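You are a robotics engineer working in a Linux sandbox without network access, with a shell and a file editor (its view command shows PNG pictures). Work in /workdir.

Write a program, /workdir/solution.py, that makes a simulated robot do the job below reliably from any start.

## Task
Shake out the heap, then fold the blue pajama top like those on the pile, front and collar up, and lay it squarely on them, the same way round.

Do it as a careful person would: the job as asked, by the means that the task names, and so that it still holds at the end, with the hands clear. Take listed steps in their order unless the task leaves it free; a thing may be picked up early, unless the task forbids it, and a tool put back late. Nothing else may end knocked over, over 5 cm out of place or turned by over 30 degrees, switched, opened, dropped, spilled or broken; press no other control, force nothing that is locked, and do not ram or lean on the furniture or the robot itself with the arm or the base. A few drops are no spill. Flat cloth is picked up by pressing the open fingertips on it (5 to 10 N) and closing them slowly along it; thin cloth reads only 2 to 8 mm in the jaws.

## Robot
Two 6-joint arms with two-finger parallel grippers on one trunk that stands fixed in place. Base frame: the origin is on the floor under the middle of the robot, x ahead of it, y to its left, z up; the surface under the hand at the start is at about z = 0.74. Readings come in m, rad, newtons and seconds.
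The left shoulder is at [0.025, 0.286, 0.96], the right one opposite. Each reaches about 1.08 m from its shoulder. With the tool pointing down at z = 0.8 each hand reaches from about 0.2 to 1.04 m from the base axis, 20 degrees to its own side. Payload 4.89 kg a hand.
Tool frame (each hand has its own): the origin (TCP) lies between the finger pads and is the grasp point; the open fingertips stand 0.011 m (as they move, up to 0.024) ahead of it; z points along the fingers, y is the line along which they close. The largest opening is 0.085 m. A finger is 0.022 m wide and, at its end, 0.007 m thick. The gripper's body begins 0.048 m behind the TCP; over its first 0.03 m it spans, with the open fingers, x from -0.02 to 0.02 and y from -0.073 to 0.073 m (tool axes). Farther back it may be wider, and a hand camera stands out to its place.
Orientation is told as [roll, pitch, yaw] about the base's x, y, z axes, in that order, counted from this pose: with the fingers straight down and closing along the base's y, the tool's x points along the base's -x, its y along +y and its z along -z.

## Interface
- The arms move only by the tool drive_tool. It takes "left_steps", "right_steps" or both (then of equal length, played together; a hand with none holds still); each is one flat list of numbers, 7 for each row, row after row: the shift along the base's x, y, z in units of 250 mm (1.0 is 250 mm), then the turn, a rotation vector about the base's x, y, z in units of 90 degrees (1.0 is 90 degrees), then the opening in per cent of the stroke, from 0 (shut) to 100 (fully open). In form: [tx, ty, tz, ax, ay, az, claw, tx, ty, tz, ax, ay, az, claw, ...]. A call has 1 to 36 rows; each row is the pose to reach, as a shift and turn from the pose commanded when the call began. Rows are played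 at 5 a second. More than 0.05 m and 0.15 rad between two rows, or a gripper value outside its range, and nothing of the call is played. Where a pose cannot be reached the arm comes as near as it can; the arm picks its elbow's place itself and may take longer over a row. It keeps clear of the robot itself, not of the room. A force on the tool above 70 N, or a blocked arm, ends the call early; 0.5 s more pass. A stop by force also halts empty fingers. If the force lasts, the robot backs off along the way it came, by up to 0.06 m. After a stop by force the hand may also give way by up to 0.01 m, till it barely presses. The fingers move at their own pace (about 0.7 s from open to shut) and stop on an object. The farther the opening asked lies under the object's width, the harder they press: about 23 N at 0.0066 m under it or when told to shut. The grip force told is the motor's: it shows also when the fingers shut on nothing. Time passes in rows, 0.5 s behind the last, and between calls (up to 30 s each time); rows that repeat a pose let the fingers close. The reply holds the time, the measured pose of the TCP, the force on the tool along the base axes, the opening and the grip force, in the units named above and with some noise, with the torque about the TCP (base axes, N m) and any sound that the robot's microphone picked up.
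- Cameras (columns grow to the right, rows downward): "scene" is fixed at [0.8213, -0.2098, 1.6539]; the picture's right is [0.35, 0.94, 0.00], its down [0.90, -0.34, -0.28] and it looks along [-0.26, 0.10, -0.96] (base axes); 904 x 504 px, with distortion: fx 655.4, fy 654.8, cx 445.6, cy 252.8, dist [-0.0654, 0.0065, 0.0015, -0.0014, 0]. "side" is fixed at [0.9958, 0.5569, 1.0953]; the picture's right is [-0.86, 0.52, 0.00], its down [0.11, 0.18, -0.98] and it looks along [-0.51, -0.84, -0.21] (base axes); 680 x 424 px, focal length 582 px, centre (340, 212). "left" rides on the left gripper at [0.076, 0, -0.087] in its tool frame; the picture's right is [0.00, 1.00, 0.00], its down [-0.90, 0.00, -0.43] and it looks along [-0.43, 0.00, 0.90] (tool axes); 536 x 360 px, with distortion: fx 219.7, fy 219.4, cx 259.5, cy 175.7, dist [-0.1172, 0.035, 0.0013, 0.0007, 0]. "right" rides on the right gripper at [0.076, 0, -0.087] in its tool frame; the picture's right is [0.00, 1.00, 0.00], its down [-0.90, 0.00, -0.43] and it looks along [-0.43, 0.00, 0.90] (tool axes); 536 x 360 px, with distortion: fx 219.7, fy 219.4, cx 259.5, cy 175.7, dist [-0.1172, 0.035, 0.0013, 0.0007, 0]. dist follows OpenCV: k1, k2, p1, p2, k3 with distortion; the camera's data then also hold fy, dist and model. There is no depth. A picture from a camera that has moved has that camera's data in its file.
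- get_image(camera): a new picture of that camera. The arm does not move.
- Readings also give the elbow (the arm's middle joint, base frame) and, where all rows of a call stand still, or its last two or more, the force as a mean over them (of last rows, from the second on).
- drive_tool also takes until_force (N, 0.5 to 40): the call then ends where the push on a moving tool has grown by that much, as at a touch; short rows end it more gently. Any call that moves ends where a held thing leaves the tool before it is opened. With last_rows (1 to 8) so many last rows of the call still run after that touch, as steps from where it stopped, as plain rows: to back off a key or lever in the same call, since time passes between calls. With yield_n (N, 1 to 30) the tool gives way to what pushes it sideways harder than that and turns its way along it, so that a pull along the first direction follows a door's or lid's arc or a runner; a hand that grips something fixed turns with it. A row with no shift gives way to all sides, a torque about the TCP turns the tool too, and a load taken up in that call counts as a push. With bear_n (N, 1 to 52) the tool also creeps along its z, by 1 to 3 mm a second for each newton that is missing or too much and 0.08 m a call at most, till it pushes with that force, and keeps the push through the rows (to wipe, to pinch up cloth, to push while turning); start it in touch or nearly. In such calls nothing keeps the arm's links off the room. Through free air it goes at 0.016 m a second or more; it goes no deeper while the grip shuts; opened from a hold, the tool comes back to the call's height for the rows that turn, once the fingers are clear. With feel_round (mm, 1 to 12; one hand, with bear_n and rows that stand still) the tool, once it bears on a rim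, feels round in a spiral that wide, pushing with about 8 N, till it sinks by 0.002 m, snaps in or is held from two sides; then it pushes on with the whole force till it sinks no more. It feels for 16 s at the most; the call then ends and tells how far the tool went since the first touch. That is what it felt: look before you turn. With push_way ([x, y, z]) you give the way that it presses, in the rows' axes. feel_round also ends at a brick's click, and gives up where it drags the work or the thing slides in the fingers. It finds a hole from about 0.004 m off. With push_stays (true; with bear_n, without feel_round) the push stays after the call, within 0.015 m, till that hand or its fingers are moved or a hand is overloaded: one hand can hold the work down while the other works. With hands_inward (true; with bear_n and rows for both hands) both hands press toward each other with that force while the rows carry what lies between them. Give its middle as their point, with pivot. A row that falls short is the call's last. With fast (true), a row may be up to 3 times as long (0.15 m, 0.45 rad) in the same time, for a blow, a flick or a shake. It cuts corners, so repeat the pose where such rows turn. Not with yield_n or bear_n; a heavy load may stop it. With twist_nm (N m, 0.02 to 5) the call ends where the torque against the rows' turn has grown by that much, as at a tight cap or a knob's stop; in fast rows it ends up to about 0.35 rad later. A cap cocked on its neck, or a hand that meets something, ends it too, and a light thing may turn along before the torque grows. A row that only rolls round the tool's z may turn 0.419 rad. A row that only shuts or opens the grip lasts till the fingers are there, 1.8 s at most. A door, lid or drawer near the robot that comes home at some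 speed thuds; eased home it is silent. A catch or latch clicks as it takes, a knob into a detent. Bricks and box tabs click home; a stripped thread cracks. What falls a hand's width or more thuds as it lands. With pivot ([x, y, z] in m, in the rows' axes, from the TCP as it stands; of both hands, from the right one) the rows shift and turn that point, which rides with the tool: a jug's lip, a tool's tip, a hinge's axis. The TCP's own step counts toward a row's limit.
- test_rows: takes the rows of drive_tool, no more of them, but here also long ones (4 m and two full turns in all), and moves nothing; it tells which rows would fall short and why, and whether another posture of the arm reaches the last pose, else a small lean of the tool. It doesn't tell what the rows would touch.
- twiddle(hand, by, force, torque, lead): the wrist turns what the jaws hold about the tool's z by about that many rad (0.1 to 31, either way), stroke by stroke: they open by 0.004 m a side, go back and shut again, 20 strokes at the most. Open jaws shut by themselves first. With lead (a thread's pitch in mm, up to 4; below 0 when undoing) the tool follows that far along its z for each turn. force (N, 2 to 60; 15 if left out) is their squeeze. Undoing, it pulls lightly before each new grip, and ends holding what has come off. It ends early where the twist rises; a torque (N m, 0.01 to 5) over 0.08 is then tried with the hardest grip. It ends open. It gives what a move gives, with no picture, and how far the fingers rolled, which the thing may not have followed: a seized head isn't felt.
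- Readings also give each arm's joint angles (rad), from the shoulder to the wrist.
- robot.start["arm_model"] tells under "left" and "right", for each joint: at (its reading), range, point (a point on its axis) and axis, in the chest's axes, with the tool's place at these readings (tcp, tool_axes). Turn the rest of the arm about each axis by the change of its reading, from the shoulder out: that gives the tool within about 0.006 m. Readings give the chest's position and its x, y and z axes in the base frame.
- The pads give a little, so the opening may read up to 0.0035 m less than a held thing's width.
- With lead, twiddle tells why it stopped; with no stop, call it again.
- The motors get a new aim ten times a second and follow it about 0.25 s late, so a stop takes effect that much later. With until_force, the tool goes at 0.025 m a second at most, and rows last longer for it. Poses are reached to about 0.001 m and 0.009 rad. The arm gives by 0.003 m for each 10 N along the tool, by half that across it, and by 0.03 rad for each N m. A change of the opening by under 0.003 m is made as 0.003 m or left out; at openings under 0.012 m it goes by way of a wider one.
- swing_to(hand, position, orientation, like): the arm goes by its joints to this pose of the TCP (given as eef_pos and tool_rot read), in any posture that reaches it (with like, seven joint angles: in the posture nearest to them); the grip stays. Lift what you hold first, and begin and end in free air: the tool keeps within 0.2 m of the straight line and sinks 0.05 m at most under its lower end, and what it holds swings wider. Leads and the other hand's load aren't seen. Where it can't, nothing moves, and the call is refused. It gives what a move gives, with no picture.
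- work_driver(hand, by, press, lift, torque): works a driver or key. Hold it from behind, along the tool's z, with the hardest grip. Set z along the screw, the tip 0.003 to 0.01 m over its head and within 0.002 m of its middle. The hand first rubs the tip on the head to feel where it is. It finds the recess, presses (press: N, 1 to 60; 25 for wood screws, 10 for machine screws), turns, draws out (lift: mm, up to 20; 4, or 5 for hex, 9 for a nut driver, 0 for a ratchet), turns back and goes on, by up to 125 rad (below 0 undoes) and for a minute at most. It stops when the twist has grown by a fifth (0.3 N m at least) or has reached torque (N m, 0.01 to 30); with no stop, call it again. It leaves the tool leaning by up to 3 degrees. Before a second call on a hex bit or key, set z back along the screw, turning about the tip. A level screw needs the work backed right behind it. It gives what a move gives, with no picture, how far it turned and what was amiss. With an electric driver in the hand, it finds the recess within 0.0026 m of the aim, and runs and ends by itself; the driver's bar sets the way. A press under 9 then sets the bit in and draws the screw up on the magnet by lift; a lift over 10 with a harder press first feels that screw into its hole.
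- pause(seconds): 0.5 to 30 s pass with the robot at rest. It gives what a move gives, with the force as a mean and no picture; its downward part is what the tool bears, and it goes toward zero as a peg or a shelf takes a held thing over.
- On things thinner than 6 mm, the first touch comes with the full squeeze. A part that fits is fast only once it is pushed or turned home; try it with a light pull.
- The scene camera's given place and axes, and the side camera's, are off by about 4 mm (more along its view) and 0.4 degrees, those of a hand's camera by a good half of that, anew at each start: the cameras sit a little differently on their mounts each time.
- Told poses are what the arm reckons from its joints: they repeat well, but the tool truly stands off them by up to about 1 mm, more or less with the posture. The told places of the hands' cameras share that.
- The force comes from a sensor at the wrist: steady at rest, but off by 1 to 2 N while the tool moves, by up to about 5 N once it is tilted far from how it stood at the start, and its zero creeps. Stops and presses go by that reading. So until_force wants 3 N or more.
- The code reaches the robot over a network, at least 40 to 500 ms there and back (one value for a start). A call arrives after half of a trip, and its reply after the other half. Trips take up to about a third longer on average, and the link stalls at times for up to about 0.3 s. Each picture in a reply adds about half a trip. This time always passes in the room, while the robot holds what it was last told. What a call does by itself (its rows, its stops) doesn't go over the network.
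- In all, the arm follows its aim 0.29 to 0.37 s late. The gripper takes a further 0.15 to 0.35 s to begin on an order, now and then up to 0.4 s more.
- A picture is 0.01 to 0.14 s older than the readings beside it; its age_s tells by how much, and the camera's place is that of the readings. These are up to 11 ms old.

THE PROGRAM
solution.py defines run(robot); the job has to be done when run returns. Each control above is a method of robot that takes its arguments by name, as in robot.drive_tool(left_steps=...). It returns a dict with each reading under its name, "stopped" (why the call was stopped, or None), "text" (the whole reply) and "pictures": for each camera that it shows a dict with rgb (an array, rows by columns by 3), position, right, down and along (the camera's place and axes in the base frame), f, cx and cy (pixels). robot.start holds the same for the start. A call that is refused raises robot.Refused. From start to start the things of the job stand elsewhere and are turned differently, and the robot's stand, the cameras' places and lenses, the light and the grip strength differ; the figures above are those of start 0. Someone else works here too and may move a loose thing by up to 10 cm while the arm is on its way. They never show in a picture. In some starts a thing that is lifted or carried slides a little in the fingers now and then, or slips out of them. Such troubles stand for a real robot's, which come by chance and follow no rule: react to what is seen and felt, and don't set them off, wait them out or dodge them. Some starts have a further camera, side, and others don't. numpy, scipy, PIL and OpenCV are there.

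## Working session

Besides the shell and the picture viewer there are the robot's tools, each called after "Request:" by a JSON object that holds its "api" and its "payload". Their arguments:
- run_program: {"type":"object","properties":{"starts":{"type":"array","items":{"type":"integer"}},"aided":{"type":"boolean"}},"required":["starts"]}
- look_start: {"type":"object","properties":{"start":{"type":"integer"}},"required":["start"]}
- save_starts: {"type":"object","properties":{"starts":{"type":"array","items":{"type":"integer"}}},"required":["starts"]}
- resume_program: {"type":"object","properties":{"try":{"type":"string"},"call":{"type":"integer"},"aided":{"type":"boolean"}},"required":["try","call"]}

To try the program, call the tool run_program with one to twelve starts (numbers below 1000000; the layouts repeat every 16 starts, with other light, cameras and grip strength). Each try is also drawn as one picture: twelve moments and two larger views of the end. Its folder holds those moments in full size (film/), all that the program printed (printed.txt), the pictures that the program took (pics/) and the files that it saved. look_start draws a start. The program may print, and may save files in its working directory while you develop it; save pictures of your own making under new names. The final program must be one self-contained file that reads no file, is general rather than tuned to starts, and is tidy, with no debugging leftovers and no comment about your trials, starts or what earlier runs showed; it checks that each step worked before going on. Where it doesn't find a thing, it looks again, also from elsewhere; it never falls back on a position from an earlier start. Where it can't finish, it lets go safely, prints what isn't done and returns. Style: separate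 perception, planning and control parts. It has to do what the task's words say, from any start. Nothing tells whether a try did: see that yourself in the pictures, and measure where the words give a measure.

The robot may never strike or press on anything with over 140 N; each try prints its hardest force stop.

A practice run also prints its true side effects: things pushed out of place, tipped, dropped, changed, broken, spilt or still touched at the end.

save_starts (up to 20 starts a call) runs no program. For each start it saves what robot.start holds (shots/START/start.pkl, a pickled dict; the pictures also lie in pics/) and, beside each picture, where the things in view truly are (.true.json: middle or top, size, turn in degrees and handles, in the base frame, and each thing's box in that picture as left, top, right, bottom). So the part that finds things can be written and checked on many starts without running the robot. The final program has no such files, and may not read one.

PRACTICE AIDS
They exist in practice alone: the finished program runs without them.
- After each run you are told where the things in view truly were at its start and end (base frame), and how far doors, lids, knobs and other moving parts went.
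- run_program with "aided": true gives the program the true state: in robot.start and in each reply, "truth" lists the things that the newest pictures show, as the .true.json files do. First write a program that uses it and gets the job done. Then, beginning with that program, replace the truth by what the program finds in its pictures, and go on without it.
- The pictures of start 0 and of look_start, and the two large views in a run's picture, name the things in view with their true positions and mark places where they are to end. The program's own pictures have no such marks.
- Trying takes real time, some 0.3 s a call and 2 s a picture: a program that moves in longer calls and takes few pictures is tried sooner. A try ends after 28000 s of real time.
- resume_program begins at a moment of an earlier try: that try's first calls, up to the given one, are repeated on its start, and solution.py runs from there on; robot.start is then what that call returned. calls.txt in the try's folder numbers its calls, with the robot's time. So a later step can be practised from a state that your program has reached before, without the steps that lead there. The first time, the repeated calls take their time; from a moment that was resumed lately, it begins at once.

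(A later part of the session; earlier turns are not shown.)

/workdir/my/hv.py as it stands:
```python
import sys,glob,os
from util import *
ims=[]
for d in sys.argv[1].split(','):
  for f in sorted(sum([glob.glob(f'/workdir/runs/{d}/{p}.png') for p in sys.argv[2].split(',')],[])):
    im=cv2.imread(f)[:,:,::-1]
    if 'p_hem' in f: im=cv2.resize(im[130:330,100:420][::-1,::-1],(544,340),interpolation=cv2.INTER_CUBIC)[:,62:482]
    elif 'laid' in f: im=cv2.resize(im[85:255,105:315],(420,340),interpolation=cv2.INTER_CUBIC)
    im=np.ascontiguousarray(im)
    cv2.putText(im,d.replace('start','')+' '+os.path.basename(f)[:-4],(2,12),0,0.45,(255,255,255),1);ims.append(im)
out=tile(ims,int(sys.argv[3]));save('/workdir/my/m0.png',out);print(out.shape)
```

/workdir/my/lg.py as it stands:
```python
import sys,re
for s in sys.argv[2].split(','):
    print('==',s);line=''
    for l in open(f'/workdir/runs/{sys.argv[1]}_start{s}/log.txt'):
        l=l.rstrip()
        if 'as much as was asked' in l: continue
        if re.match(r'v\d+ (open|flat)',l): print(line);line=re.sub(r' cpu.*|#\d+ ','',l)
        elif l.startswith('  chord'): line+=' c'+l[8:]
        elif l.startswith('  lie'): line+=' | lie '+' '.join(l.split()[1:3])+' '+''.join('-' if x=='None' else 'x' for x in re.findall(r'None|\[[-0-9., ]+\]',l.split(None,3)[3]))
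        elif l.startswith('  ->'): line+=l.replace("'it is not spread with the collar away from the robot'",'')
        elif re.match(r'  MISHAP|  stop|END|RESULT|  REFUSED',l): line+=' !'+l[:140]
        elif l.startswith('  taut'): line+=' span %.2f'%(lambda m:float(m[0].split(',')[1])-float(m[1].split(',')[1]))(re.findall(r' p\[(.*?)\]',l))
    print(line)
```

```bash
cd /workdir; cd my; python3 lg.py 018 32,33,34,35,36,37,38,39,40,41,42,43 | cut -c1-330; python3 hv.py $(for s in 32 33 34 36 37 38 39 40 41 42 43; do echo -n 018_start$s,; done | sed 's/,$//') 'v*laid*' 4
```

```text
== 32

v03 open t=11  -> hang [] c0.438 c0.502 span 0.56 | lie 0.866 False xxx-
v06 open t=55  -> ('sleeves', False) [] span 0.34 | lie 0.932 True x-xx
v07 open t=73  -> ('hem', True) ['it is not open enough', 'a side is tucked in', 'its chest is creased', 'it is askew'] span 0.29
v08 flat t=90 !RESULT [] !END [] 182.8
== 33

v03 open t=13  -> hang [] c0.443 c0.445 span 0.48 | lie 0.861 False xxxx
v06 open t=56  -> ('side', True) [] span 0.43 | lie 0.685 False xxxx
v07 open t=76  -> hang [] c0.475 span 0.53 | lie 0.904 True xxxx
v09 open t=108  -> ('tips', True) [] span 0.33 !  MISHAP the top slipped out of a hand
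v10 open t=125  -> hang [] c0.504 span 0.56 | lie 0.849 True xxxx
v12 open t=154  -> ('tips', True) [] span 0.32 | lie 0.895 False x-xx
v13 open t=172  -> ('tips', True) ['its back is up'] span 0.52 | lie 0.837 False xxxx
v14 open t=191  -> ('side', True) [] span 0.39 | lie 0.875 False xxx-
v15 open t=209  -> ('sleeves', False) [] span 0.50 | lie 0.917 False xxxx
v16 open t=230  -> ('side', False) [] span 0.37 | lie 0.938 True xxxx
v17 open t=250  -> ('hem', True) [] span 0.30
v18 flat t=269 !RESULT [] !END [] 359.6
== 34

v03 open t=13  -> hang [] c0.444 c0.46 span 0.50 | lie 0.873 False xxxx
v06 open t=58  -> ('side', True) [] span 0.38 | lie 0.899 True xxxx
v07 open t=78  -> ('hem', True) [] span 0.29 | lie 1.0 True xxxx
v08 open t=96  -> ('hem', True) ['it is askew'] span 0.28
v09 flat t=113 !RESULT [] !END [] 230.3
== 35

v03 open t=15  -> hang [] c0.468 c0.506 span 0.56 | lie 0.883 True xxxx
v06 open t=61  -> ('tips', True) [] span 0.34
v07 flat t=82 !  stop time: 100.6 / left_eef_pos: [0.9516, 0.139, 0.8795] / left_tool_rot: [-0.614, -0.204, 0.101] / left_wrist_force: [-0.2, 0.4, -0.5] /  !  stop time: 101.8 / left_eef_pos: [0.9519, 0.1391, 0.8794] / left_tool_rot: [-0.614, -0.204, 0.101] / left_wrist_force: [0.1, 0.5, -0.9] /  !  stop time: 104.2 / left_eef_p
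== 36

v03 open t=14  -> hang [] c0.475 span 0.53 | lie 0.792 False xxxx
v06 open t=62  -> ('tips', True) [] span 0.31 | lie 0.861 False xx--
v07 open t=82  -> ('side', False) [] !  stop time: 87.0 / left_eef_pos: [0.6277, -0.0634, 0.9344] / left_tool_rot: [0.019, -0.049, -0.884] / left_wrist_force: [0.2, 0.1, 0.1] / l !  MISHAP an arm fell short | lie 0.861 False xx--
v08 open t=91  -> ('side', False) [] !  stop time: 94.3 / left_eef_pos: [0.6295, -0.0557, 0.9441] / left_tool_rot: [0.024, -0.047, -0.841] / left_wrist_force: [0.0, 0.3, 0.7] / l !  MISHAP an arm fell short | lie 0.861 False xx--
v09 open t=99  -> ('tips', True) [] span 0.57 | lie 0.85 False xxxx
v10 open t=122  -> hang [] c0.536 span 0.57 | lie 0.89 False xx--
v12 open t=157  -> ('side', True) [] span 0.38 | lie 0.898 True xxxx
v13 open t=180  -> ('hem', True) [] span 0.27
v14 flat t=200 !RESULT [] !END [] 327.6
== 37

v03 open t=15  -> hang [] c0.402 c0.404 c0.493 span 0.57 | lie 0.888 False -xxx
v07 open t=72  -> ('side', True) [] span 0.36 | lie 0.888 True xx--
v08 open t=95  -> ('side', True) [] span 0.37 | lie 0.9 True xx-x
v09 open t=115  -> ('hem', True) [] span 0.27
v10 flat t=133 !  MISHAP the chest is creased
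v13 open t=173  -> hang ['it is not open enough', 'a side is tucked in', 'its chest is creased'] c0.434 c0.434 c0.423 c0.465 span 0.52 | lie 0.816 True xxxx
v18 open t=244  -> ('tips', True) [] span 0.29 | lie 0.729 False xxxx
v19 open t=265  -> hang [] c0.467 c0.485 span 0.54 | lie 0.894 True xx-x
v22 open t=310  -> ('side', False) [] span 0.38 | lie 0.922 False xxxx
v23 open t=331  -> ('hem', True) [] span 0.30 | lie 1.0 True xxxx
v24 open t=351  -> ('sleeves', False) ['it is not open enough', 'it is rucked up'] span 0.39
v25 flat t=371 !RESULT ['something sticks out']
v34 open t=488  -> hang [] c0.403 c0.493 span 0.54 | lie 0.887 True xxxx
v38 open t=547  -> ('tips', True) [] span 0.33 !  MISHAP the top slipped out of a hand
v39 open t=565  -> hang [] c0.496 span 0.52 | lie 0.877 True xxxx
v41 open t=598  -> ('tips', True) [] span 0.30 | lie 0.867 True xx-x
v42 open t=618  -> ('hem', True) ['it is not open enough', 'it is rucked up', 'a side is tucked in', 'its chest is creased', 'it is askew'] span 0.25 | lie 0.931 True x-x-
v43 open t=637  -> ('tips', True) [] span 0.50 | lie 0.813 True xxxx
v44 open t=658  -> hang [] c0.411 c0.467 span 0.53 | lie 0.843 False xxxx
v47 open t=704  -> ('tips', True) [] span 0.39 | lie 0.892 True xxx-
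v48 open t=725  -> ('sleeves', False) [] span 0.52 | lie 0.902 True xxxx
v49 open t=747  -> ('hem', True) [] span 0.31
v50 flat t=766 !RESULT [] !END [] 873.4
== 38

v03 open t=14  -> hang [] c0.398 c0.457 span 0.49 | lie 0.855 False xxxx
v06 open t=57  -> ('side', True) [] span 0.43 | lie 0.81 False -xxx
v07 open t=80  -> ('sleeves', False) [] span 0.52 | lie 0.921 False xxxx
v08 open t=100  -> ('side', False) [] !  stop time: 102.9 / left_eef_pos: [0.6737, -0.0878, 0.9288] / left_tool_rot: [-0.003, -0.04, 0.672] / left_wrist_force: [-0.3, 0.7, -0.2] / !  MISHAP an arm fell short | lie 0.919 False xxxx
v09 open t=107  -> ('sleeves', False) [] span 0.52 | lie 0.919 False xxxx
v10 open t=127  -> ('side', False) [] !  stop time: 130.1 / left_eef_pos: [0.6762, -0.1022, 0.911] / left_tool_rot: [-0.009, -0.032, 0.731] / left_wrist_force: [-0.2, 0.4, -0.4] / !  MISHAP an arm fell short | lie 0.917 False xxxx
v11 open t=134  -> ('sleeves', False) [] span 0.52 | lie 0.916 False xxxx
v12 open t=154  -> ('side', False) [] span 0.37
v13 open t=176  -> hang [] c0.519 span 0.55 | lie 0.815 False xxxx
v15 open t=208  -> ('side', True) [] span 0.31 | lie 0.915 False xx-x
v16 open t=229  -> ('side', False) [] !  stop stopped in row 4 (left hand): the arm was blocked (arm near the other arm); the commanded pose is now the measured one ('left', [0.64 !  MISHAP stopped in row 4 (left hand): the arm was blocked (arm near the other arm); the commanded pose is now the measured one | lie 0.916 False xx-
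v17 open t=236  -> ('tips', True) [] span 0.57 | lie 0.932 False -xxx
v18 open t=257  -> ('side', True) [] span 0.37 | lie 0.861 True xxxx
v19 open t=278  -> ('hem', True) [] span 0.26
v20 flat t=296 !RESULT [] !END [] 410.0
== 39

v03 open t=11  -> hang [] c0.403 c0.445 span 0.53 | lie 0.924 False -xxx
v06 open t=54  -> ('side', True) [] span 0.38 | lie 0.89 True x-xx
v07 open t=74  -> ('hem', True) [] span 0.29
v08 flat t=92 !RESULT [] !END [] 205.9
== 40

v03 open t=12  -> hang [] c0.423 c0.462 span 0.53
v07 open t=66  -> hang [] c0.469 c0.502 span 0.57 | lie 0.911 False -xxx
v10 open t=112  -> ('side', True) [] span 0.38 | lie 0.889 True xx--
v11 open t=132  -> ('side', True) [] span 0.36 | lie 0.907 True xx-x
v12 open t=152  -> ('hem', True) [] span 0.24 | lie 1.0 True xxxx
v13 open t=171  -> ('sleeves', False) ['it is not open enough'] span 0.48 | lie 0.91 True xxxx
v14 open t=192  -> ('hem', True) [] span 0.31
v15 flat t=209 !RESULT ['something sticks out']
v25 open t=331  -> hang [] !  MISHAP a pinch came up empty
v27 open t=352  -> hang [] c0.492 span 0.53 | lie 0.797 True xxxx
v29 open t=383  -> ('sleeves', False) [] span 0.51 | lie 0.699 True -xxx
v30 open t=403  -> hang [] c0.504 span 0.55 | lie 0.683 False xxxx
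v32 open t=436  -> hang [] c0.523 span 0.55 | lie 0.687 True xxxx
v34 open t=470  -> hang [] c0.544 span 0.57 | lie 0.8 True xxxx
v36 open t=503  -> ('tips', True) [] span 0.32 | lie 0.869 False -xx-
v37 open t=524  -> ('tips', True) [] span 0.43 | lie 0.86 True xxxx
v38 open t=544  -> ('side', False) [] span 0.33 | lie 0.912 False xxxx
v39 open t=567  -> ('hem', True) [] span 0.27 | lie 0.877 False x-xx
v40 open t=586  -> hang [] c0.487 span 0.52 | lie 0.845 True xxxx
v42 open t=619  -> ('tips', True) [] span 0.36 | lie 0.85 False xxx-
v43 open t=641  -> ('side', False) [] span 0.35 | lie 0.87 True xxxx
v44 open t=663  -> ('sleeves', False) [] span 0.49 | lie 0.939 True xxxx
v45 open t=685  -> ('hem', True) [] span 0.31 | lie 1.0 False xxxx
v46 open t=702  -> ('side', False) ['its back is up'] !  MISHAP a pinch came up empty | lie 0.924 False xx-x
v47 open t=712  -> ('side', False) ['its back is up'] span 0.39 | lie 0.849 True xx-x
v48 open t=733  -> hang [] c0.555 span 0.57 | lie 0.917 True --xx
v50 open t=765  -> ('side', False) [] span 0.37 | lie 0.897 True xxxx
v51 open t=786  -> ('hem', True) [] span 0.28
v52 flat t=806 !RESULT [] !END [] 906.6
== 41

v03 open t=14  -> hang [] !  MISHAP a pinch came up empty
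v04 open t=24  -> hang [] c0.449 c0.499 span 0.53 | lie 0.773 True xxxx
v07 open t=71  -> ('tips', True) [] span 0.33 | lie 0.904 True xx-x
v08 open t=90  -> ('side', True) ['it is not open enough', 'it is rucked up', 'its chest is creased', 'it is askew'] span 0.33 | lie 0.948 True xxxx
v09 open t=109  -> ('hem', True) [] span 0.29
v10 flat t=128 !RESULT [] !END [] 247.2
== 42

v03 open t=12  -> hang [] c0.403 c0.423 c0.481 span 0.47 | lie 0.948 False xxxx
v07 open t=66  -> ('sleeves', False) [] span 0.52 | lie 0.923 True xxxx
v08 open t=85  -> ('hem', True) [] span 0.30
v09 flat t=101 !RESULT [] !END [] 215.9
== 43

v03 open t=14  -> hang [] c0.396 c0.469 span 0.57 | lie 0.937 True -xxx
v06 open t=60  -> ('sleeves', False) [] span 0.52 | lie 0.915 True xxxx
v07 open t=80  -> ('hem', True) [] span 0.30
v08 flat t=97 !  stop time: 114.0 / left_eef_pos: [0.9671, 0.1308, 0.8779] / left_tool_rot: [-0.621, -0.284, 0.143] / left_wrist_force: [0.4, 0.2, 0.4] / l !  MISHAP the chest is creased
v11 open t=136  -> hang ['it is not open enough', 'a side is tucked in', 'its chest is creased'] c0.438 c0.465 span 0.53 | lie 0.745 False xxxx
v14 open t=179  -> ('side', True) [] span 0.39 | lie 0.914 False xx-x
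v15 open t=199  -> ('side', True) [] span 0.37 | lie 0.927 True xxxx
v16 open t=219  -> ('hem', True) [] span 0.28
v17 flat t=238 !RESULT [] !END [] 368.0
(1360, 1680, 3)
```

View /workdir/my/m0.png

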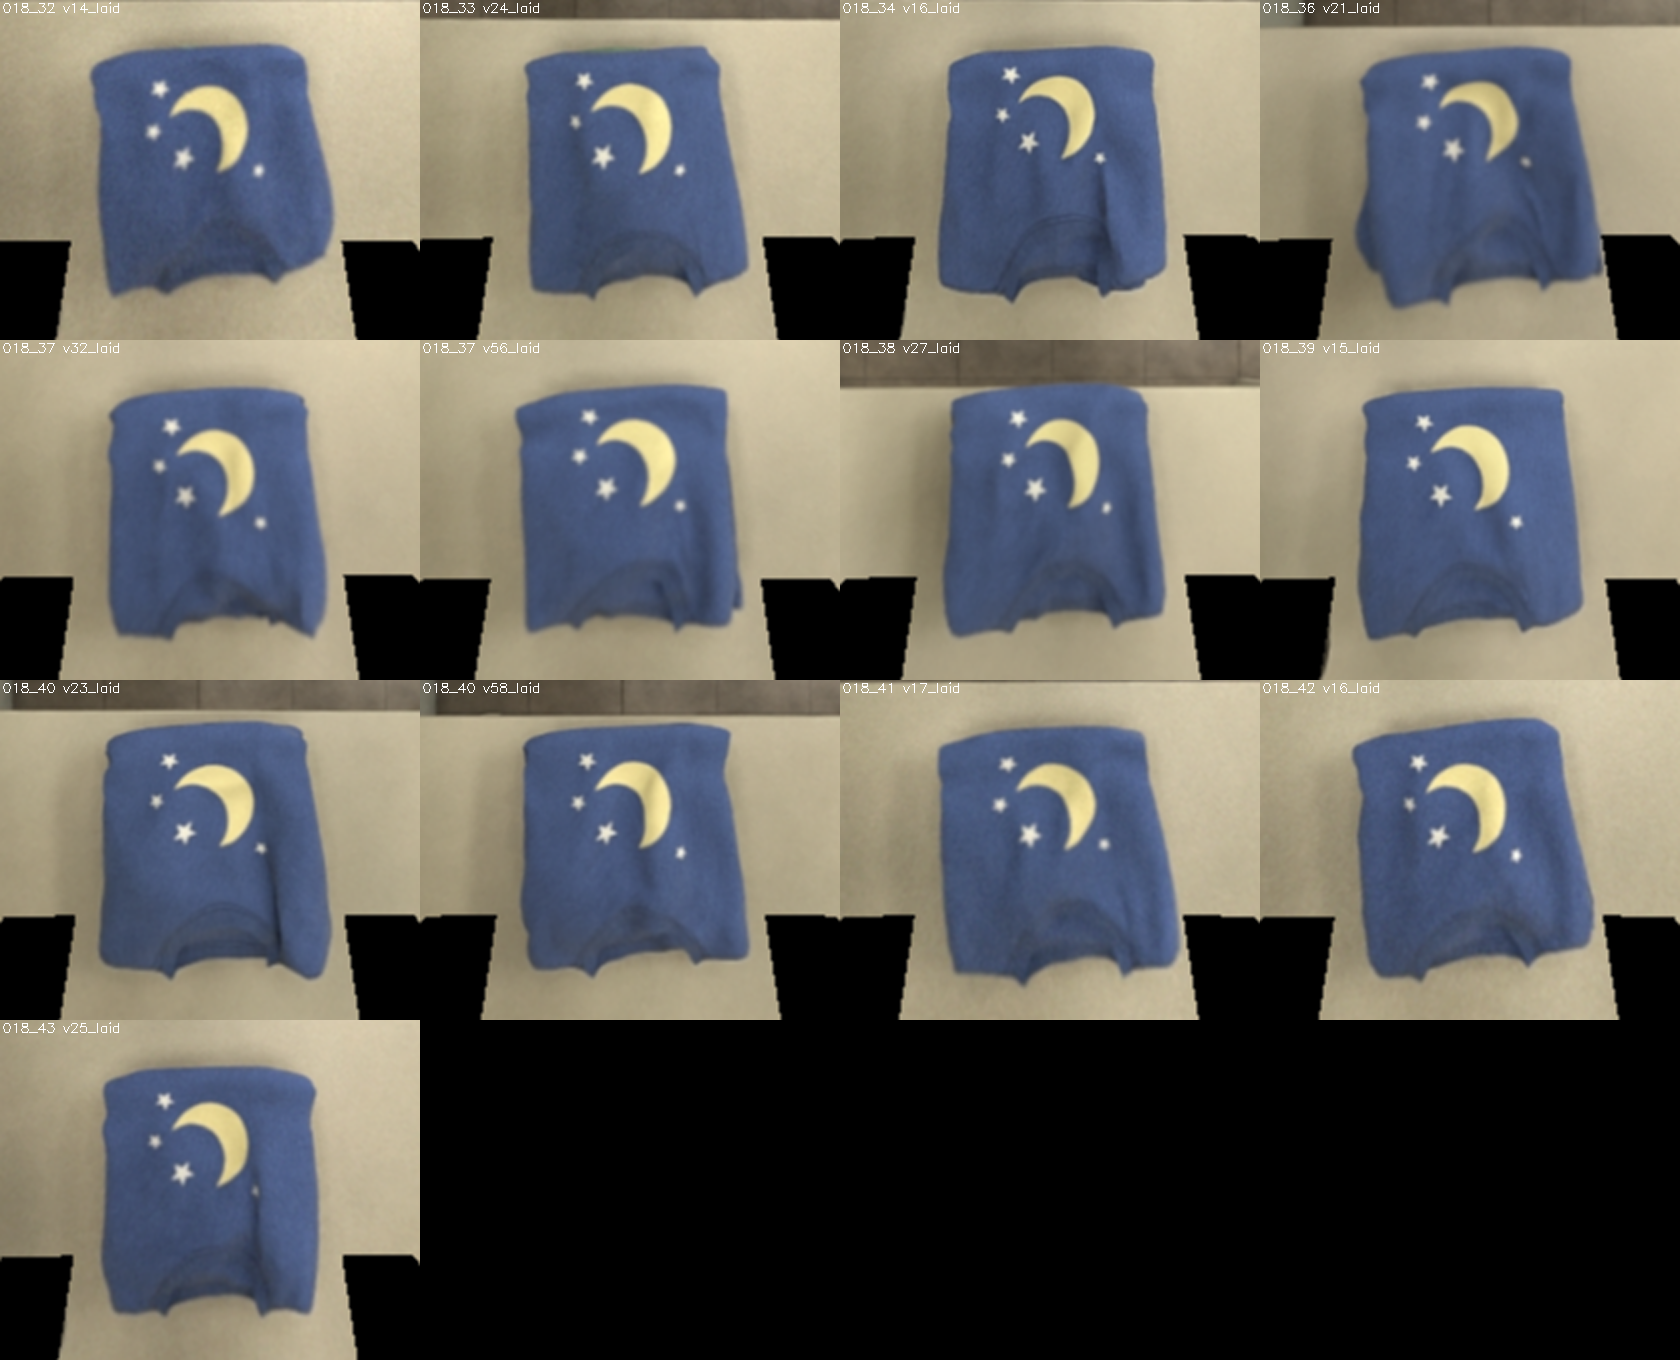

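```bash
cd /workdir; grep -A20 'v07 flat' runs/018_start35/log.txt | cut -c1-640; echo; grep -A6 'v08 flat' runs/018_start43/log.txt | cut -c1-640; tail -18 runs/018_start35/calls.txt; for s in 36 38; do grep -B1 -E '^  stop (time|.*blocked)' runs/018_start$s/log.txt | cut -c1-640; done
```

```text
v07 flat #30 t=82 cpu 3 area 0.157 
  pinch ('left', [0.956, 0.078, -0.04, 0.25]) ('right', [0.548, 0.095, -0.04, 0.0])
  pinched #31 t=92 l p[0.9497, 0.0785, 0.7678] F[0.1, 1.6, 3.4] gap 0.0044| r p[0.5482, 0.0952, 0.767] F[-1.0, 1.0, 9.0] gap 0.0030|
  stop time: 100.6 / left_eef_pos: [0.9516, 0.139, 0.8795] / left_tool_rot: [-0.614, -0.204, 0.101] / left_wrist_force: [-0.2, 0.4, -0.5] / left_wrist_torque: [-0.07, 0.01, 0.0] / left_finger_gap: 0.0244 / left_finger_force: 0.2 / left_joint angles: [0.014, 1.061, 0.0, 0.826, 2.168, 0.984, 0.136] / left_elbow: [0.431, 0.4079, 1.1671] / right_eef_pos: [0.5501, 0.1483, 0.8293] / right_tool_rot: [-0.351, 0.0, -0.042] / right_wri ('left', [0.612, 0.13, 1.17], [0.9516, 0.139, 0.8795]) ('right', [0.612, -0.13, 1.17], [0.5501, 0.1483, 0.8293])
  stop time: 101.8 / left_eef_pos: [0.9519, 0.1391, 0.8794] / left_tool_rot: [-0.614, -0.204, 0.101] / left_wrist_force: [0.1, 0.5, -0.9] / left_wrist_torque: [-0.13, 0.02, -0.02] / left_finger_gap: 0.0244 / left_finger_force: 0.1 / left_joint angles: [0.014, 1.063, 0.0, 0.824, 2.166, 0.984, 0.136] / left_elbow: [0.431, 0.4079, 1.1671] / right_eef_pos: [0.5499, 0.1484, 0.8639] / right_tool_rot: [-0.351, 0.0, -0.042] / right_w ('left', [0.612, 0.13, 1.17], [0.9519, 0.1391, 0.8794]) ('right', [0.612, -0.13, 1.17], [0.5499, 0.1484, 0.8639])
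  stop time: 104.2 / left_eef_pos: [0.6447, 0.1309, 1.1421] / left_tool_rot: [-0.056, -0.16, 0.005] / left_wrist_force: [1.3, 0.8, -0.2] / left_wrist_torque: [-0.11, 0.18, -0.07] / left_finger_gap: 0.0851 / left_finger_force: 0.1 / left_joint angles: [0.248, 0.253, 0.0, 1.337, 1.759, 1.557, 0.25] / left_elbow: [0.1621, 0.3869, 1.371] / left hand out of reach, approached as far as the arm can: row 6 (row 6: the arm would m ('left', [0.612, 0.13, 1.17], [0.6447, 0.1309, 1.1421])
  stop time: 105.6 / left_eef_pos: [0.6449, 0.1307, 1.1423] / left_tool_rot: [-0.056, -0.159, 0.005] / left_wrist_force: [1.0, 0.5, 0.0] / left_wrist_torque: [-0.08, 0.15, -0.05] / left_finger_gap: 0.0851 / left_finger_force: 0.1 / left_joint angles: [0.248, 0.255, 0.0, 1.333, 1.756, 1.557, 0.25] / left_elbow: [0.1621, 0.3869, 1.371] / right_eef_pos: [0.5496, 0.1479, 0.8634] / right_tool_rot: [-0.351, 0.002, -0.042] / right_w ('right', [0.612, -0.13, 1.17], [0.5496, 0.1479, 0.8634])
  stop time: 108.4 / left_eef_pos: [0.6325, 0.1302, 1.1529] / left_tool_rot: [-0.031, -0.156, 0.002] / left_wrist_force: [-1.0, 0.7, 0.3] / left_wrist_torque: [-0.11, -0.13, -0.04] / left_finger_gap: 0.0851 / left_finger_force: 0.0 / left_joint angles: [0.262, 0.236, 0.0, 1.326, 1.721, 1.581, 0.26] / left_elbow: [0.1541, 0.387, 1.3729] / left hand out of reach, approached as far as the arm can: row 2 (row 2: the arm would ('left', [0.612, 0.13, 1.17], [0.6325, 0.1302, 1.1529])
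  stop time: 110.7 / left_eef_pos: [0.6326, 0.1302, 1.1526] / left_tool_rot: [-0.031, -0.154, 0.002] / left_wrist_force: [-0.7, 1.0, 0.2] / left_wrist_torque: [-0.15, -0.09, -0.04] / left_finger_gap: 0.0851 / left_finger_force: 0.1 / left_joint angles: [0.262, 0.237, 0.0, 1.326, 1.719, 1.581, 0.26] / left_elbow: [0.1541, 0.387, 1.3729] / right_eef_pos: [0.5313, 0.1083, 0.9118] / right_tool_rot: [-0.421, 0.023, 0.012] / right_ ('right', [0.612, -0.13, 1.17], [0.5313, 0.1083, 0.9118])
  stop stopped in row 2 (left hand): the arm was blocked (hand on the other arm); the commanded pose is now the measured one ('left', [0.552, 0.45, 1.1], [0.6324, 0.1285, 1.158]) ('right', [0.552, -0.45, 1.1], [0.4752, -0.0137, 1.0297])
  stop stopped in row 2 (left hand): the arm was blocked (hand on the other arm); the commanded pose is now the measured one ('left', [0.552, 0.45, 1.1], [0.6324, 0.1285, 1.1581]) ('right', [0.552, -0.45, 1.1], [0.4751, -0.0136, 1.0298])
  stop time: 116.0 / left_eef_pos: [0.6322, 0.13, 1.1582] / left_tool_rot: [-0.005, -0.117, 0.026] / left_wrist_force: [0.6, 0.2, -0.8] / left_wrist_torque: [-0.07, 0.0, 0.03] / left_finger_gap: 0.0851 / left_finger_force: 0.0 / left_joint angles: [0.271, 0.264, 0.0, 1.265, 1.641, 1.6, 0.295] / left_elbow: [0.1651, 0.3841, 1.37] / left hand out of reach, approached as far as the arm can: row 2 (row 2: the arm would meet t ('left', [0.552, 0.45, 1.1], [0.6322, 0.13, 1.1582])
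END ['the top is not shaken out, folded and laid on the pile', 'an arm is blocked'] 121.1

v08 flat #37 t=97 cpu 4 area 0.159 
  pinch ('left', [0.972, 0.071, -0.065, 0.35]) ('right', [0.564, 0.097, -0.065, 0.0])
  pinched #38 t=106 l p[0.964, 0.0712, 0.7687] F[0.2, -0.4, 4.4] gap 0.0041| r p[0.5645, 0.0974, 0.767] F[0.8, -0.5, 6.0] gap 0.0041|
  stop time: 114.0 / left_eef_pos: [0.9671, 0.1308, 0.8779] / left_tool_rot: [-0.621, -0.284, 0.143] / left_wrist_force: [0.4, 0.2, 0.4] / left_wrist_torque: [-0.01, 0.05, -0.1] / left_finger_gap: 0.0237 / left_finger_force: 0.0 / left_joint angles: [0.028, 1.08, 0.0, 0.834, 2.309, 1.007, 0.195] / left_elbow: [0.4349, 0.4019, 1.16] / right_eef_pos: [0.5678, 0.1517, 0.8302] / right_tool_rot: [-0.359, -0.004, -0.07] / right_wri ('left', [0.612, 0.13, 1.17], [0.9671, 0.1308, 0.8779]) ('right', [0.612, -0.13, 1.17], [0.5678, 0.1517, 0.8302])
v09 side #43 t=117 cpu 4 area 0.119 
  edge [78, 78, 79, 78, 80, 79, 80, 79, 79, 78, 79, 79, 80, 81, 82, 82, 83, 84, 84, 85, 86, 88, 87, 88, 89, 89, 88, 90, 89, 90, 90, 91, 92, 94, 93, 94, 96, 97, 98, 99, 101, 100, 101] collar [0.474, 0.016, -0.131, 0.001]
  pinch ('right', [0.958, -0.092, -0.132, 0.3]) ('left', [0.566, -0.04, -0.132, 0.0])
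28 82.1 s drive_tool
29 82.4 s get_image
30 82.8 s get_image
31 92.1 s drive_tool
32 99.5 s drive_tool
33 100.6 s drive_tool
34 101.8 s drive_tool
35 104.2 s drive_tool
36 105.6 s drive_tool
37 107.0 s swing_to
38 108.4 s drive_tool
39 110.7 s drive_tool
40 112.3 s swing_to
41 113.5 s drive_tool
42 114.6 s drive_tool
43 116.0 s drive_tool
44 118.8 s swing_to
45 121.1 s drive_tool
  pinch ('left', [0.614, -0.147, -1.255, 0.0]) ('right', [0.924, -0.139, -1.099, 0.35])
  stop time: 87.0 / left_eef_pos: [0.6277, -0.0634, 0.9344] / left_tool_rot: [0.019, -0.049, -0.884] / left_wrist_force: [0.2, 0.1, 0.1] / left_wrist_torque: [0.0, 0.02, 0.0] / left_finger_gap: 0.0456 / left_finger_force: 0.0 / left_joint angles: [0.525, 0.634, 0.0, 1.279, 1.965, 1.573, -0.358] / left_elbow: [0.2741, 0.2879, 1.302] / left hand out of reach, approached as far as the arm can: row 4 (row 4: the arm would mee ('left', [0.614, -0.147, 0.763], [0.6277, -0.0634, 0.9344]) ('right', [0.92, -0.131, 0.766], [0.8691, -0.1313, 0.901])
--
  pinch ('left', [0.615, -0.147, -1.265, 0.0]) ('right', [0.924, -0.139, -1.092, 0.35])
  stop time: 94.3 / left_eef_pos: [0.6295, -0.0557, 0.9441] / left_tool_rot: [0.024, -0.047, -0.841] / left_wrist_force: [0.0, 0.3, 0.7] / left_wrist_torque: [-0.05, 0.02, 0.01] / left_finger_gap: 0.0448 / left_finger_force: 0.0 / left_joint angles: [0.517, 0.62, 0.0, 1.278, 1.95, 1.578, -0.325] / left_elbow: [0.271, 0.292, 1.3058] / left hand out of reach, approached as far as the arm can: row 4 (row 4: the arm would mee ('left', [0.615, -0.147, 0.763], [0.6295, -0.0557, 0.9441]) ('right', [0.92, -0.131, 0.766], [0.8683, -0.1322, 0.9039])
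  pinch ('left', [0.681, -0.176, 0.932, 0.0]) ('right', [1.002, -0.244, -0.853, 0.55])
  stop time: 102.9 / left_eef_pos: [0.6737, -0.0878, 0.9288] / left_tool_rot: [-0.003, -0.04, 0.672] / left_wrist_force: [-0.3, 0.7, -0.2] / left_wrist_torque: [-0.12, -0.04, -0.02] / left_finger_gap: 0.0449 / left_finger_force: 0.1 / left_joint angles: [0.534, 0.787, 0.0, 1.019, 1.824, 1.607, 1.204] / left_elbow: [0.3159, 0.2609, 1.2598] / left hand out of reach, approached as far as the arm can: row 4 (row 4: the arm wo ('left', [0.681, -0.176, 0.763], [0.6737, -0.0878, 0.9288]) ('right', [0.994, -0.235, 0.765], [0.926, -0.2142, 0.9028])
--
  pinch ('left', [0.683, -0.171, 0.946, 0.0]) ('right', [1.0, -0.243, -0.842, 0.5])
  stop time: 130.1 / left_eef_pos: [0.6762, -0.1022, 0.911] / left_tool_rot: [-0.009, -0.032, 0.731] / left_wrist_force: [-0.2, 0.4, -0.4] / left_wrist_torque: [-0.08, -0.02, 0.0] / left_finger_gap: 0.0452 / left_finger_force: 0.0 / left_joint angles: [0.545, 0.829, 0.0, 0.991, 1.836, 1.597, 1.274] / left_elbow: [0.3241, 0.252, 1.247] / left hand out of reach, approached as far as the arm can: row 4 (row 4: the arm would  ('left', [0.683, -0.171, 0.763], [0.6762, -0.1022, 0.911]) ('right', [0.992, -0.234, 0.766], [0.9257, -0.2144, 0.903])
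--
  pinch ('left', [0.642, -0.114, -1.133, 0.0]) ('right', [0.974, -0.117, -0.697, 0.55])
  stop stopped in row 4 (left hand): the arm was blocked (arm near the other arm); the commanded pose is now the measured one ('left', [0.642, -0.114, 0.763], [0.652, 0.025, 1.0267]) ('right', [0.964, -0.109, 0.765], [0.7908, -0.1196, 1.0323])
```

View /workdir/runs/018_start35/film.png

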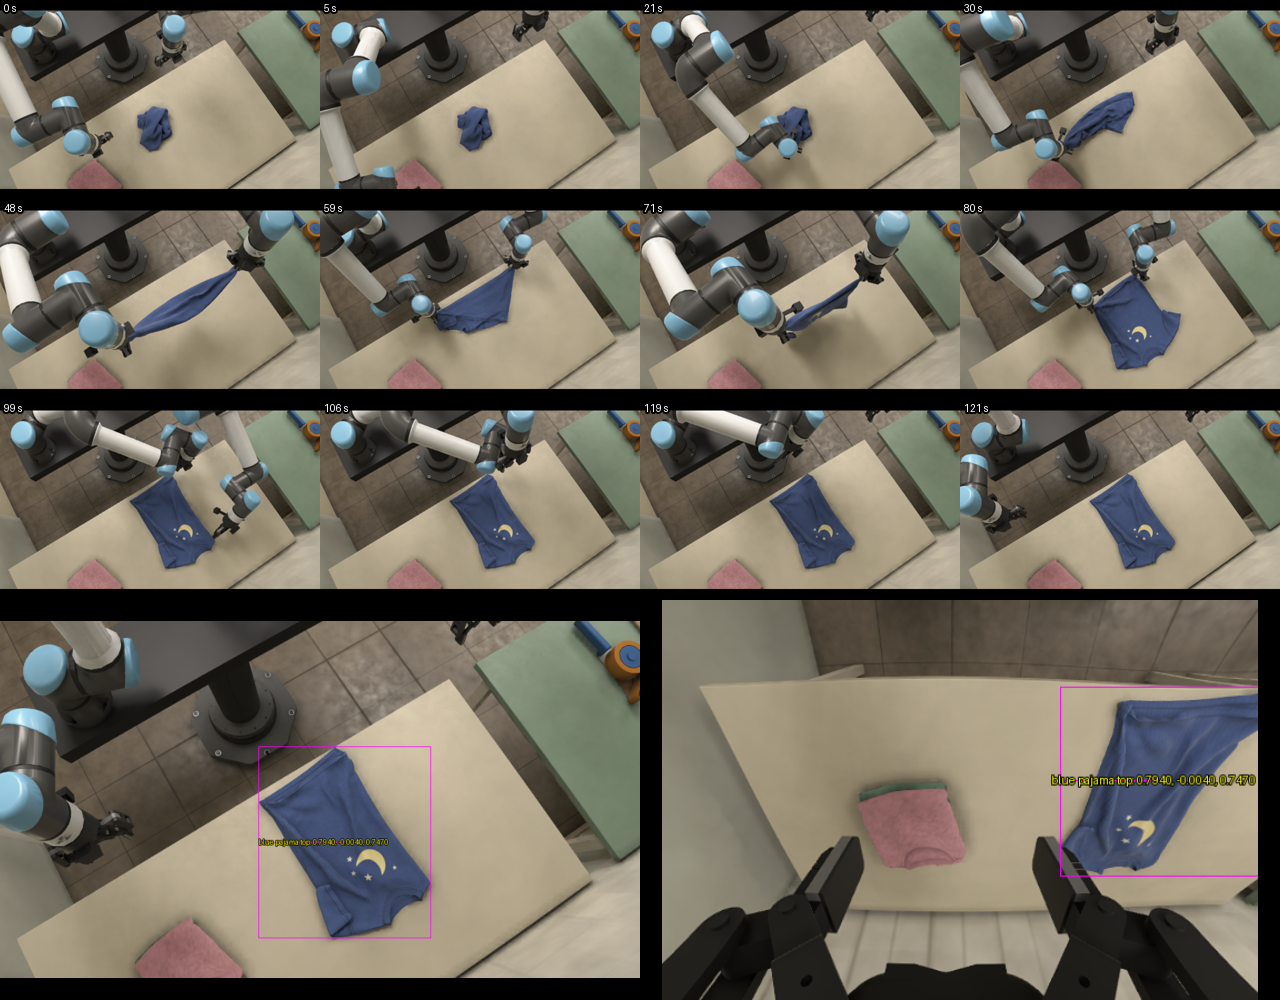

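```bash
cd /workdir/my; for s in 32 33 34 36 37 38 39 40 41 42 43; do echo == $s; grep -A2 -E '^  packet' ../runs/018_start$s/log.txt | grep -v '^--' | cut -c1-200; done; python3 hv.py 018_start34,018_start36,018_start43,018_start40,018_start37 'v*strip*,v*laid*' 4
```

```text
== 32
  packet beyond [-0.01, 0.002, 0.007, 0.001] sticks [0.005, 0.001, 0.003, 0.002] collar [0.115, 0.004, -0.025, 0.122] motif 32.76 fill 0.948 
   R [-106, -105, -106, -101, -102, -101, -105, -106, -107, -108, -109, -110, -109, -110, -109, -108, -107] 
   L [102, 103, 104, 103, 104, 107, 108, 110, 111, 114, 115, 116, 117, 116, 115, 112, 105]
== 33
  packet beyond [-0.003, -0.0, -0.001, -0.006] sticks [0.008, 0.002, 0.003, 0.005] collar [0.119, 0.008, 0.037, 0.35] motif 33.6 fill 0.95 
   R [-92, -93, -94, -95, -94, -95, -96, -97, -98, -99, -100, -99, -100, -100, -103, -104, -105] 
   L [93, 95, 94, 93, 94, 95, 96, 97, 100, 101, 102, 103, 104, 105, 106, 107, 106]
== 34
  packet beyond [0.001, 0.002, 0.004, 0.004] sticks [0.005, 0.001, 0.001, 0.001] collar [0.121, 0.008, -0.001, 0.419] motif 28.48 fill 0.937 
   R [-98, -98, -98, -97, -97, -99, -100, -102, -102, -105, -105, -105, -108, -110, -110, -111, -111] 
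   L [104, 101, 101, 103, 104, 106, 108, 107, 109, 109, 110, 110, 110, 111, 111, 111, 110]
== 36
  packet beyond [0.007, -0.001, 0.011, 0.001] sticks [0.006, 0.001, 0.004, 0.007] collar [0.122, 0.016, -0.084, 0.283] motif 27.6 fill 0.914 
   R [-98, -101, -100, -99, -97, -98, -99, -100, -100, -101, -104, -108, -113, -114, -115, -109, -102] 
   L [103, 102, 102, 103, 106, 107, 109, 112, 113, 114, 116, 117, 118, 120, 121, 122, 121]
== 37
  packet beyond [-0.006, 0.001, 0.0, -0.004] sticks [0.017, 0.001, 0.002, 0.003] collar [0.117, -0.004, -0.05, 0.32] motif 31.88 fill 0.956 
   R [-88, -87, -92, -95, -92, -93, -94, -95, -98, -99, -100, -101, -102, -103, -104, -105, -104] 
   L [100, 103, 100, 101, 100, 101, 102, 103, 104, 103, 104, 105, 106, 107, 108, 107, 106]
  packet beyond [-0.007, 0.003, -0.005, -0.001] sticks [0.005, 0.001, 0.002, 0.003] collar [0.113, -0.012, 0.079, 0.221] motif 33.44 fill 0.972 
   R [-105, -101, -100, -103, -102, -103, -104, -105, -103, -104, -105, -104, -105, -105, -106, -107, -108] 
   L [103, 102, 99, 98, 98, 99, 100, 99, 100, 99, 101, 100, 101, 100, 101, 102, 104]
== 38
  packet beyond [-0.006, 0.005, -0.003, 0.002] sticks [0.005, 0.001, 0.002, 0.002] collar [0.113, 0.004, 0.015, 0.366] motif 31.32 fill 0.932 
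   R [-88, -89, -90, -93, -92, -93, -96, -97, -98, -99, -100, -103, -106, -109, -110, -111, -110] 
   L [101, 103, 100, 101, 102, 101, 102, 103, 102, 103, 102, 103, 104, 105, 104, 105, 104]
== 39
  packet beyond [-0.004, 0.001, -0.003, 0.005] sticks [0.004, 0.001, 0.001, 0.002] collar [0.118, -0.008, 0.014, 0.274] motif 32.6 fill 0.949 
   R [-94, -95, -98, -97, -98, -99, -102, -103, -108, -109, -107, -108, -111, -112, -113, -112, -111] 
   L [99, 98, 99, 99, 100, 101, 102, 103, 102, 103, 102, 103, 102, 104, 103, 102, 103]
== 40
  packet beyond [-0.005, 0.005, 0.003, 0.0] sticks [0.02, 0.001, 0.001, 0.007] collar [0.119, -0.0, -0.0, 0.311] motif 30.52 fill 0.957 
   R [-92, -93, -98, -99, -100, -101, -102, -103, -104, -103, -104, -105, -108, -111, -112, -114, -113] 
   L [101, 101, 100, 103, 104, 105, 106, 107, 108, 109, 110, 111, 110, 109, 110, 111, 110]
  packet beyond [-0.009, 0.004, -0.001, -0.002] sticks [0.005, 0.001, 0.002, 0.004] collar [0.114, 0.008, -0.002, 0.318] motif 31.36 fill 0.954 
   R [-91, -94, -96, -97, -98, -99, -98, -102, -101, -102, -105, -108, -110, -109, -106, -105, -106] 
   L [109, 106, 101, 99, 102, 103, 104, 105, 106, 106, 105, 108, 109, 108, 106, 107, 108]
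== 41
  packet beyond [0.001, 0.001, 0.01, -0.001] sticks [0.008, 0.001, 0.002, 0.001] collar [0.125, 0.016, 0.018, 0.342] motif 31.08 fill 0.945 
   R [-99, -100, -97, -101, -100, -101, -102, -104, -105, -106, -105, -106, -107, -107, -106, -105, -105] 
   L [103, 104, 105, 104, 106, 107, 110, 111, 112, 114, 115, 116, 117, 117, 118, 119, 118]
== 42
  packet beyond [-0.008, 0.004, 0.003, 0.002] sticks [0.007, 0.001, 0.003, 0.002] collar [0.118, -0.008, -0.015, 0.172] motif 33.52 fill 0.953 
   R [-103, -100, -100, -97, -100, -104, -107, -108, -108, -109, -109, -110, -109, -111, -110, -110, -111] 
   L [100, 100, 99, 100, 100, 101, 102, 104, 105, 107, 108, 110, 111, 112, 113, 111, 110]
== 43
  packet beyond [-0.003, 0.002, -0.002, -0.002] sticks [0.01, 0.001, 0.004, 0.002] collar [0.119, -0.0, 0.04, 0.373] motif 28.84 fill 0.963 
   R [-98, -97, -97, -100, -100, -99, -100, -100, -101, -102, -102, -105, -106, -106, -107, -105, -102] 
   L [106, 109, 104, 102, 103, 104, 104, 105, 104, 106, 105, 105, 104, 103, 103, 100, 99]
(1360, 1680, 3)
```

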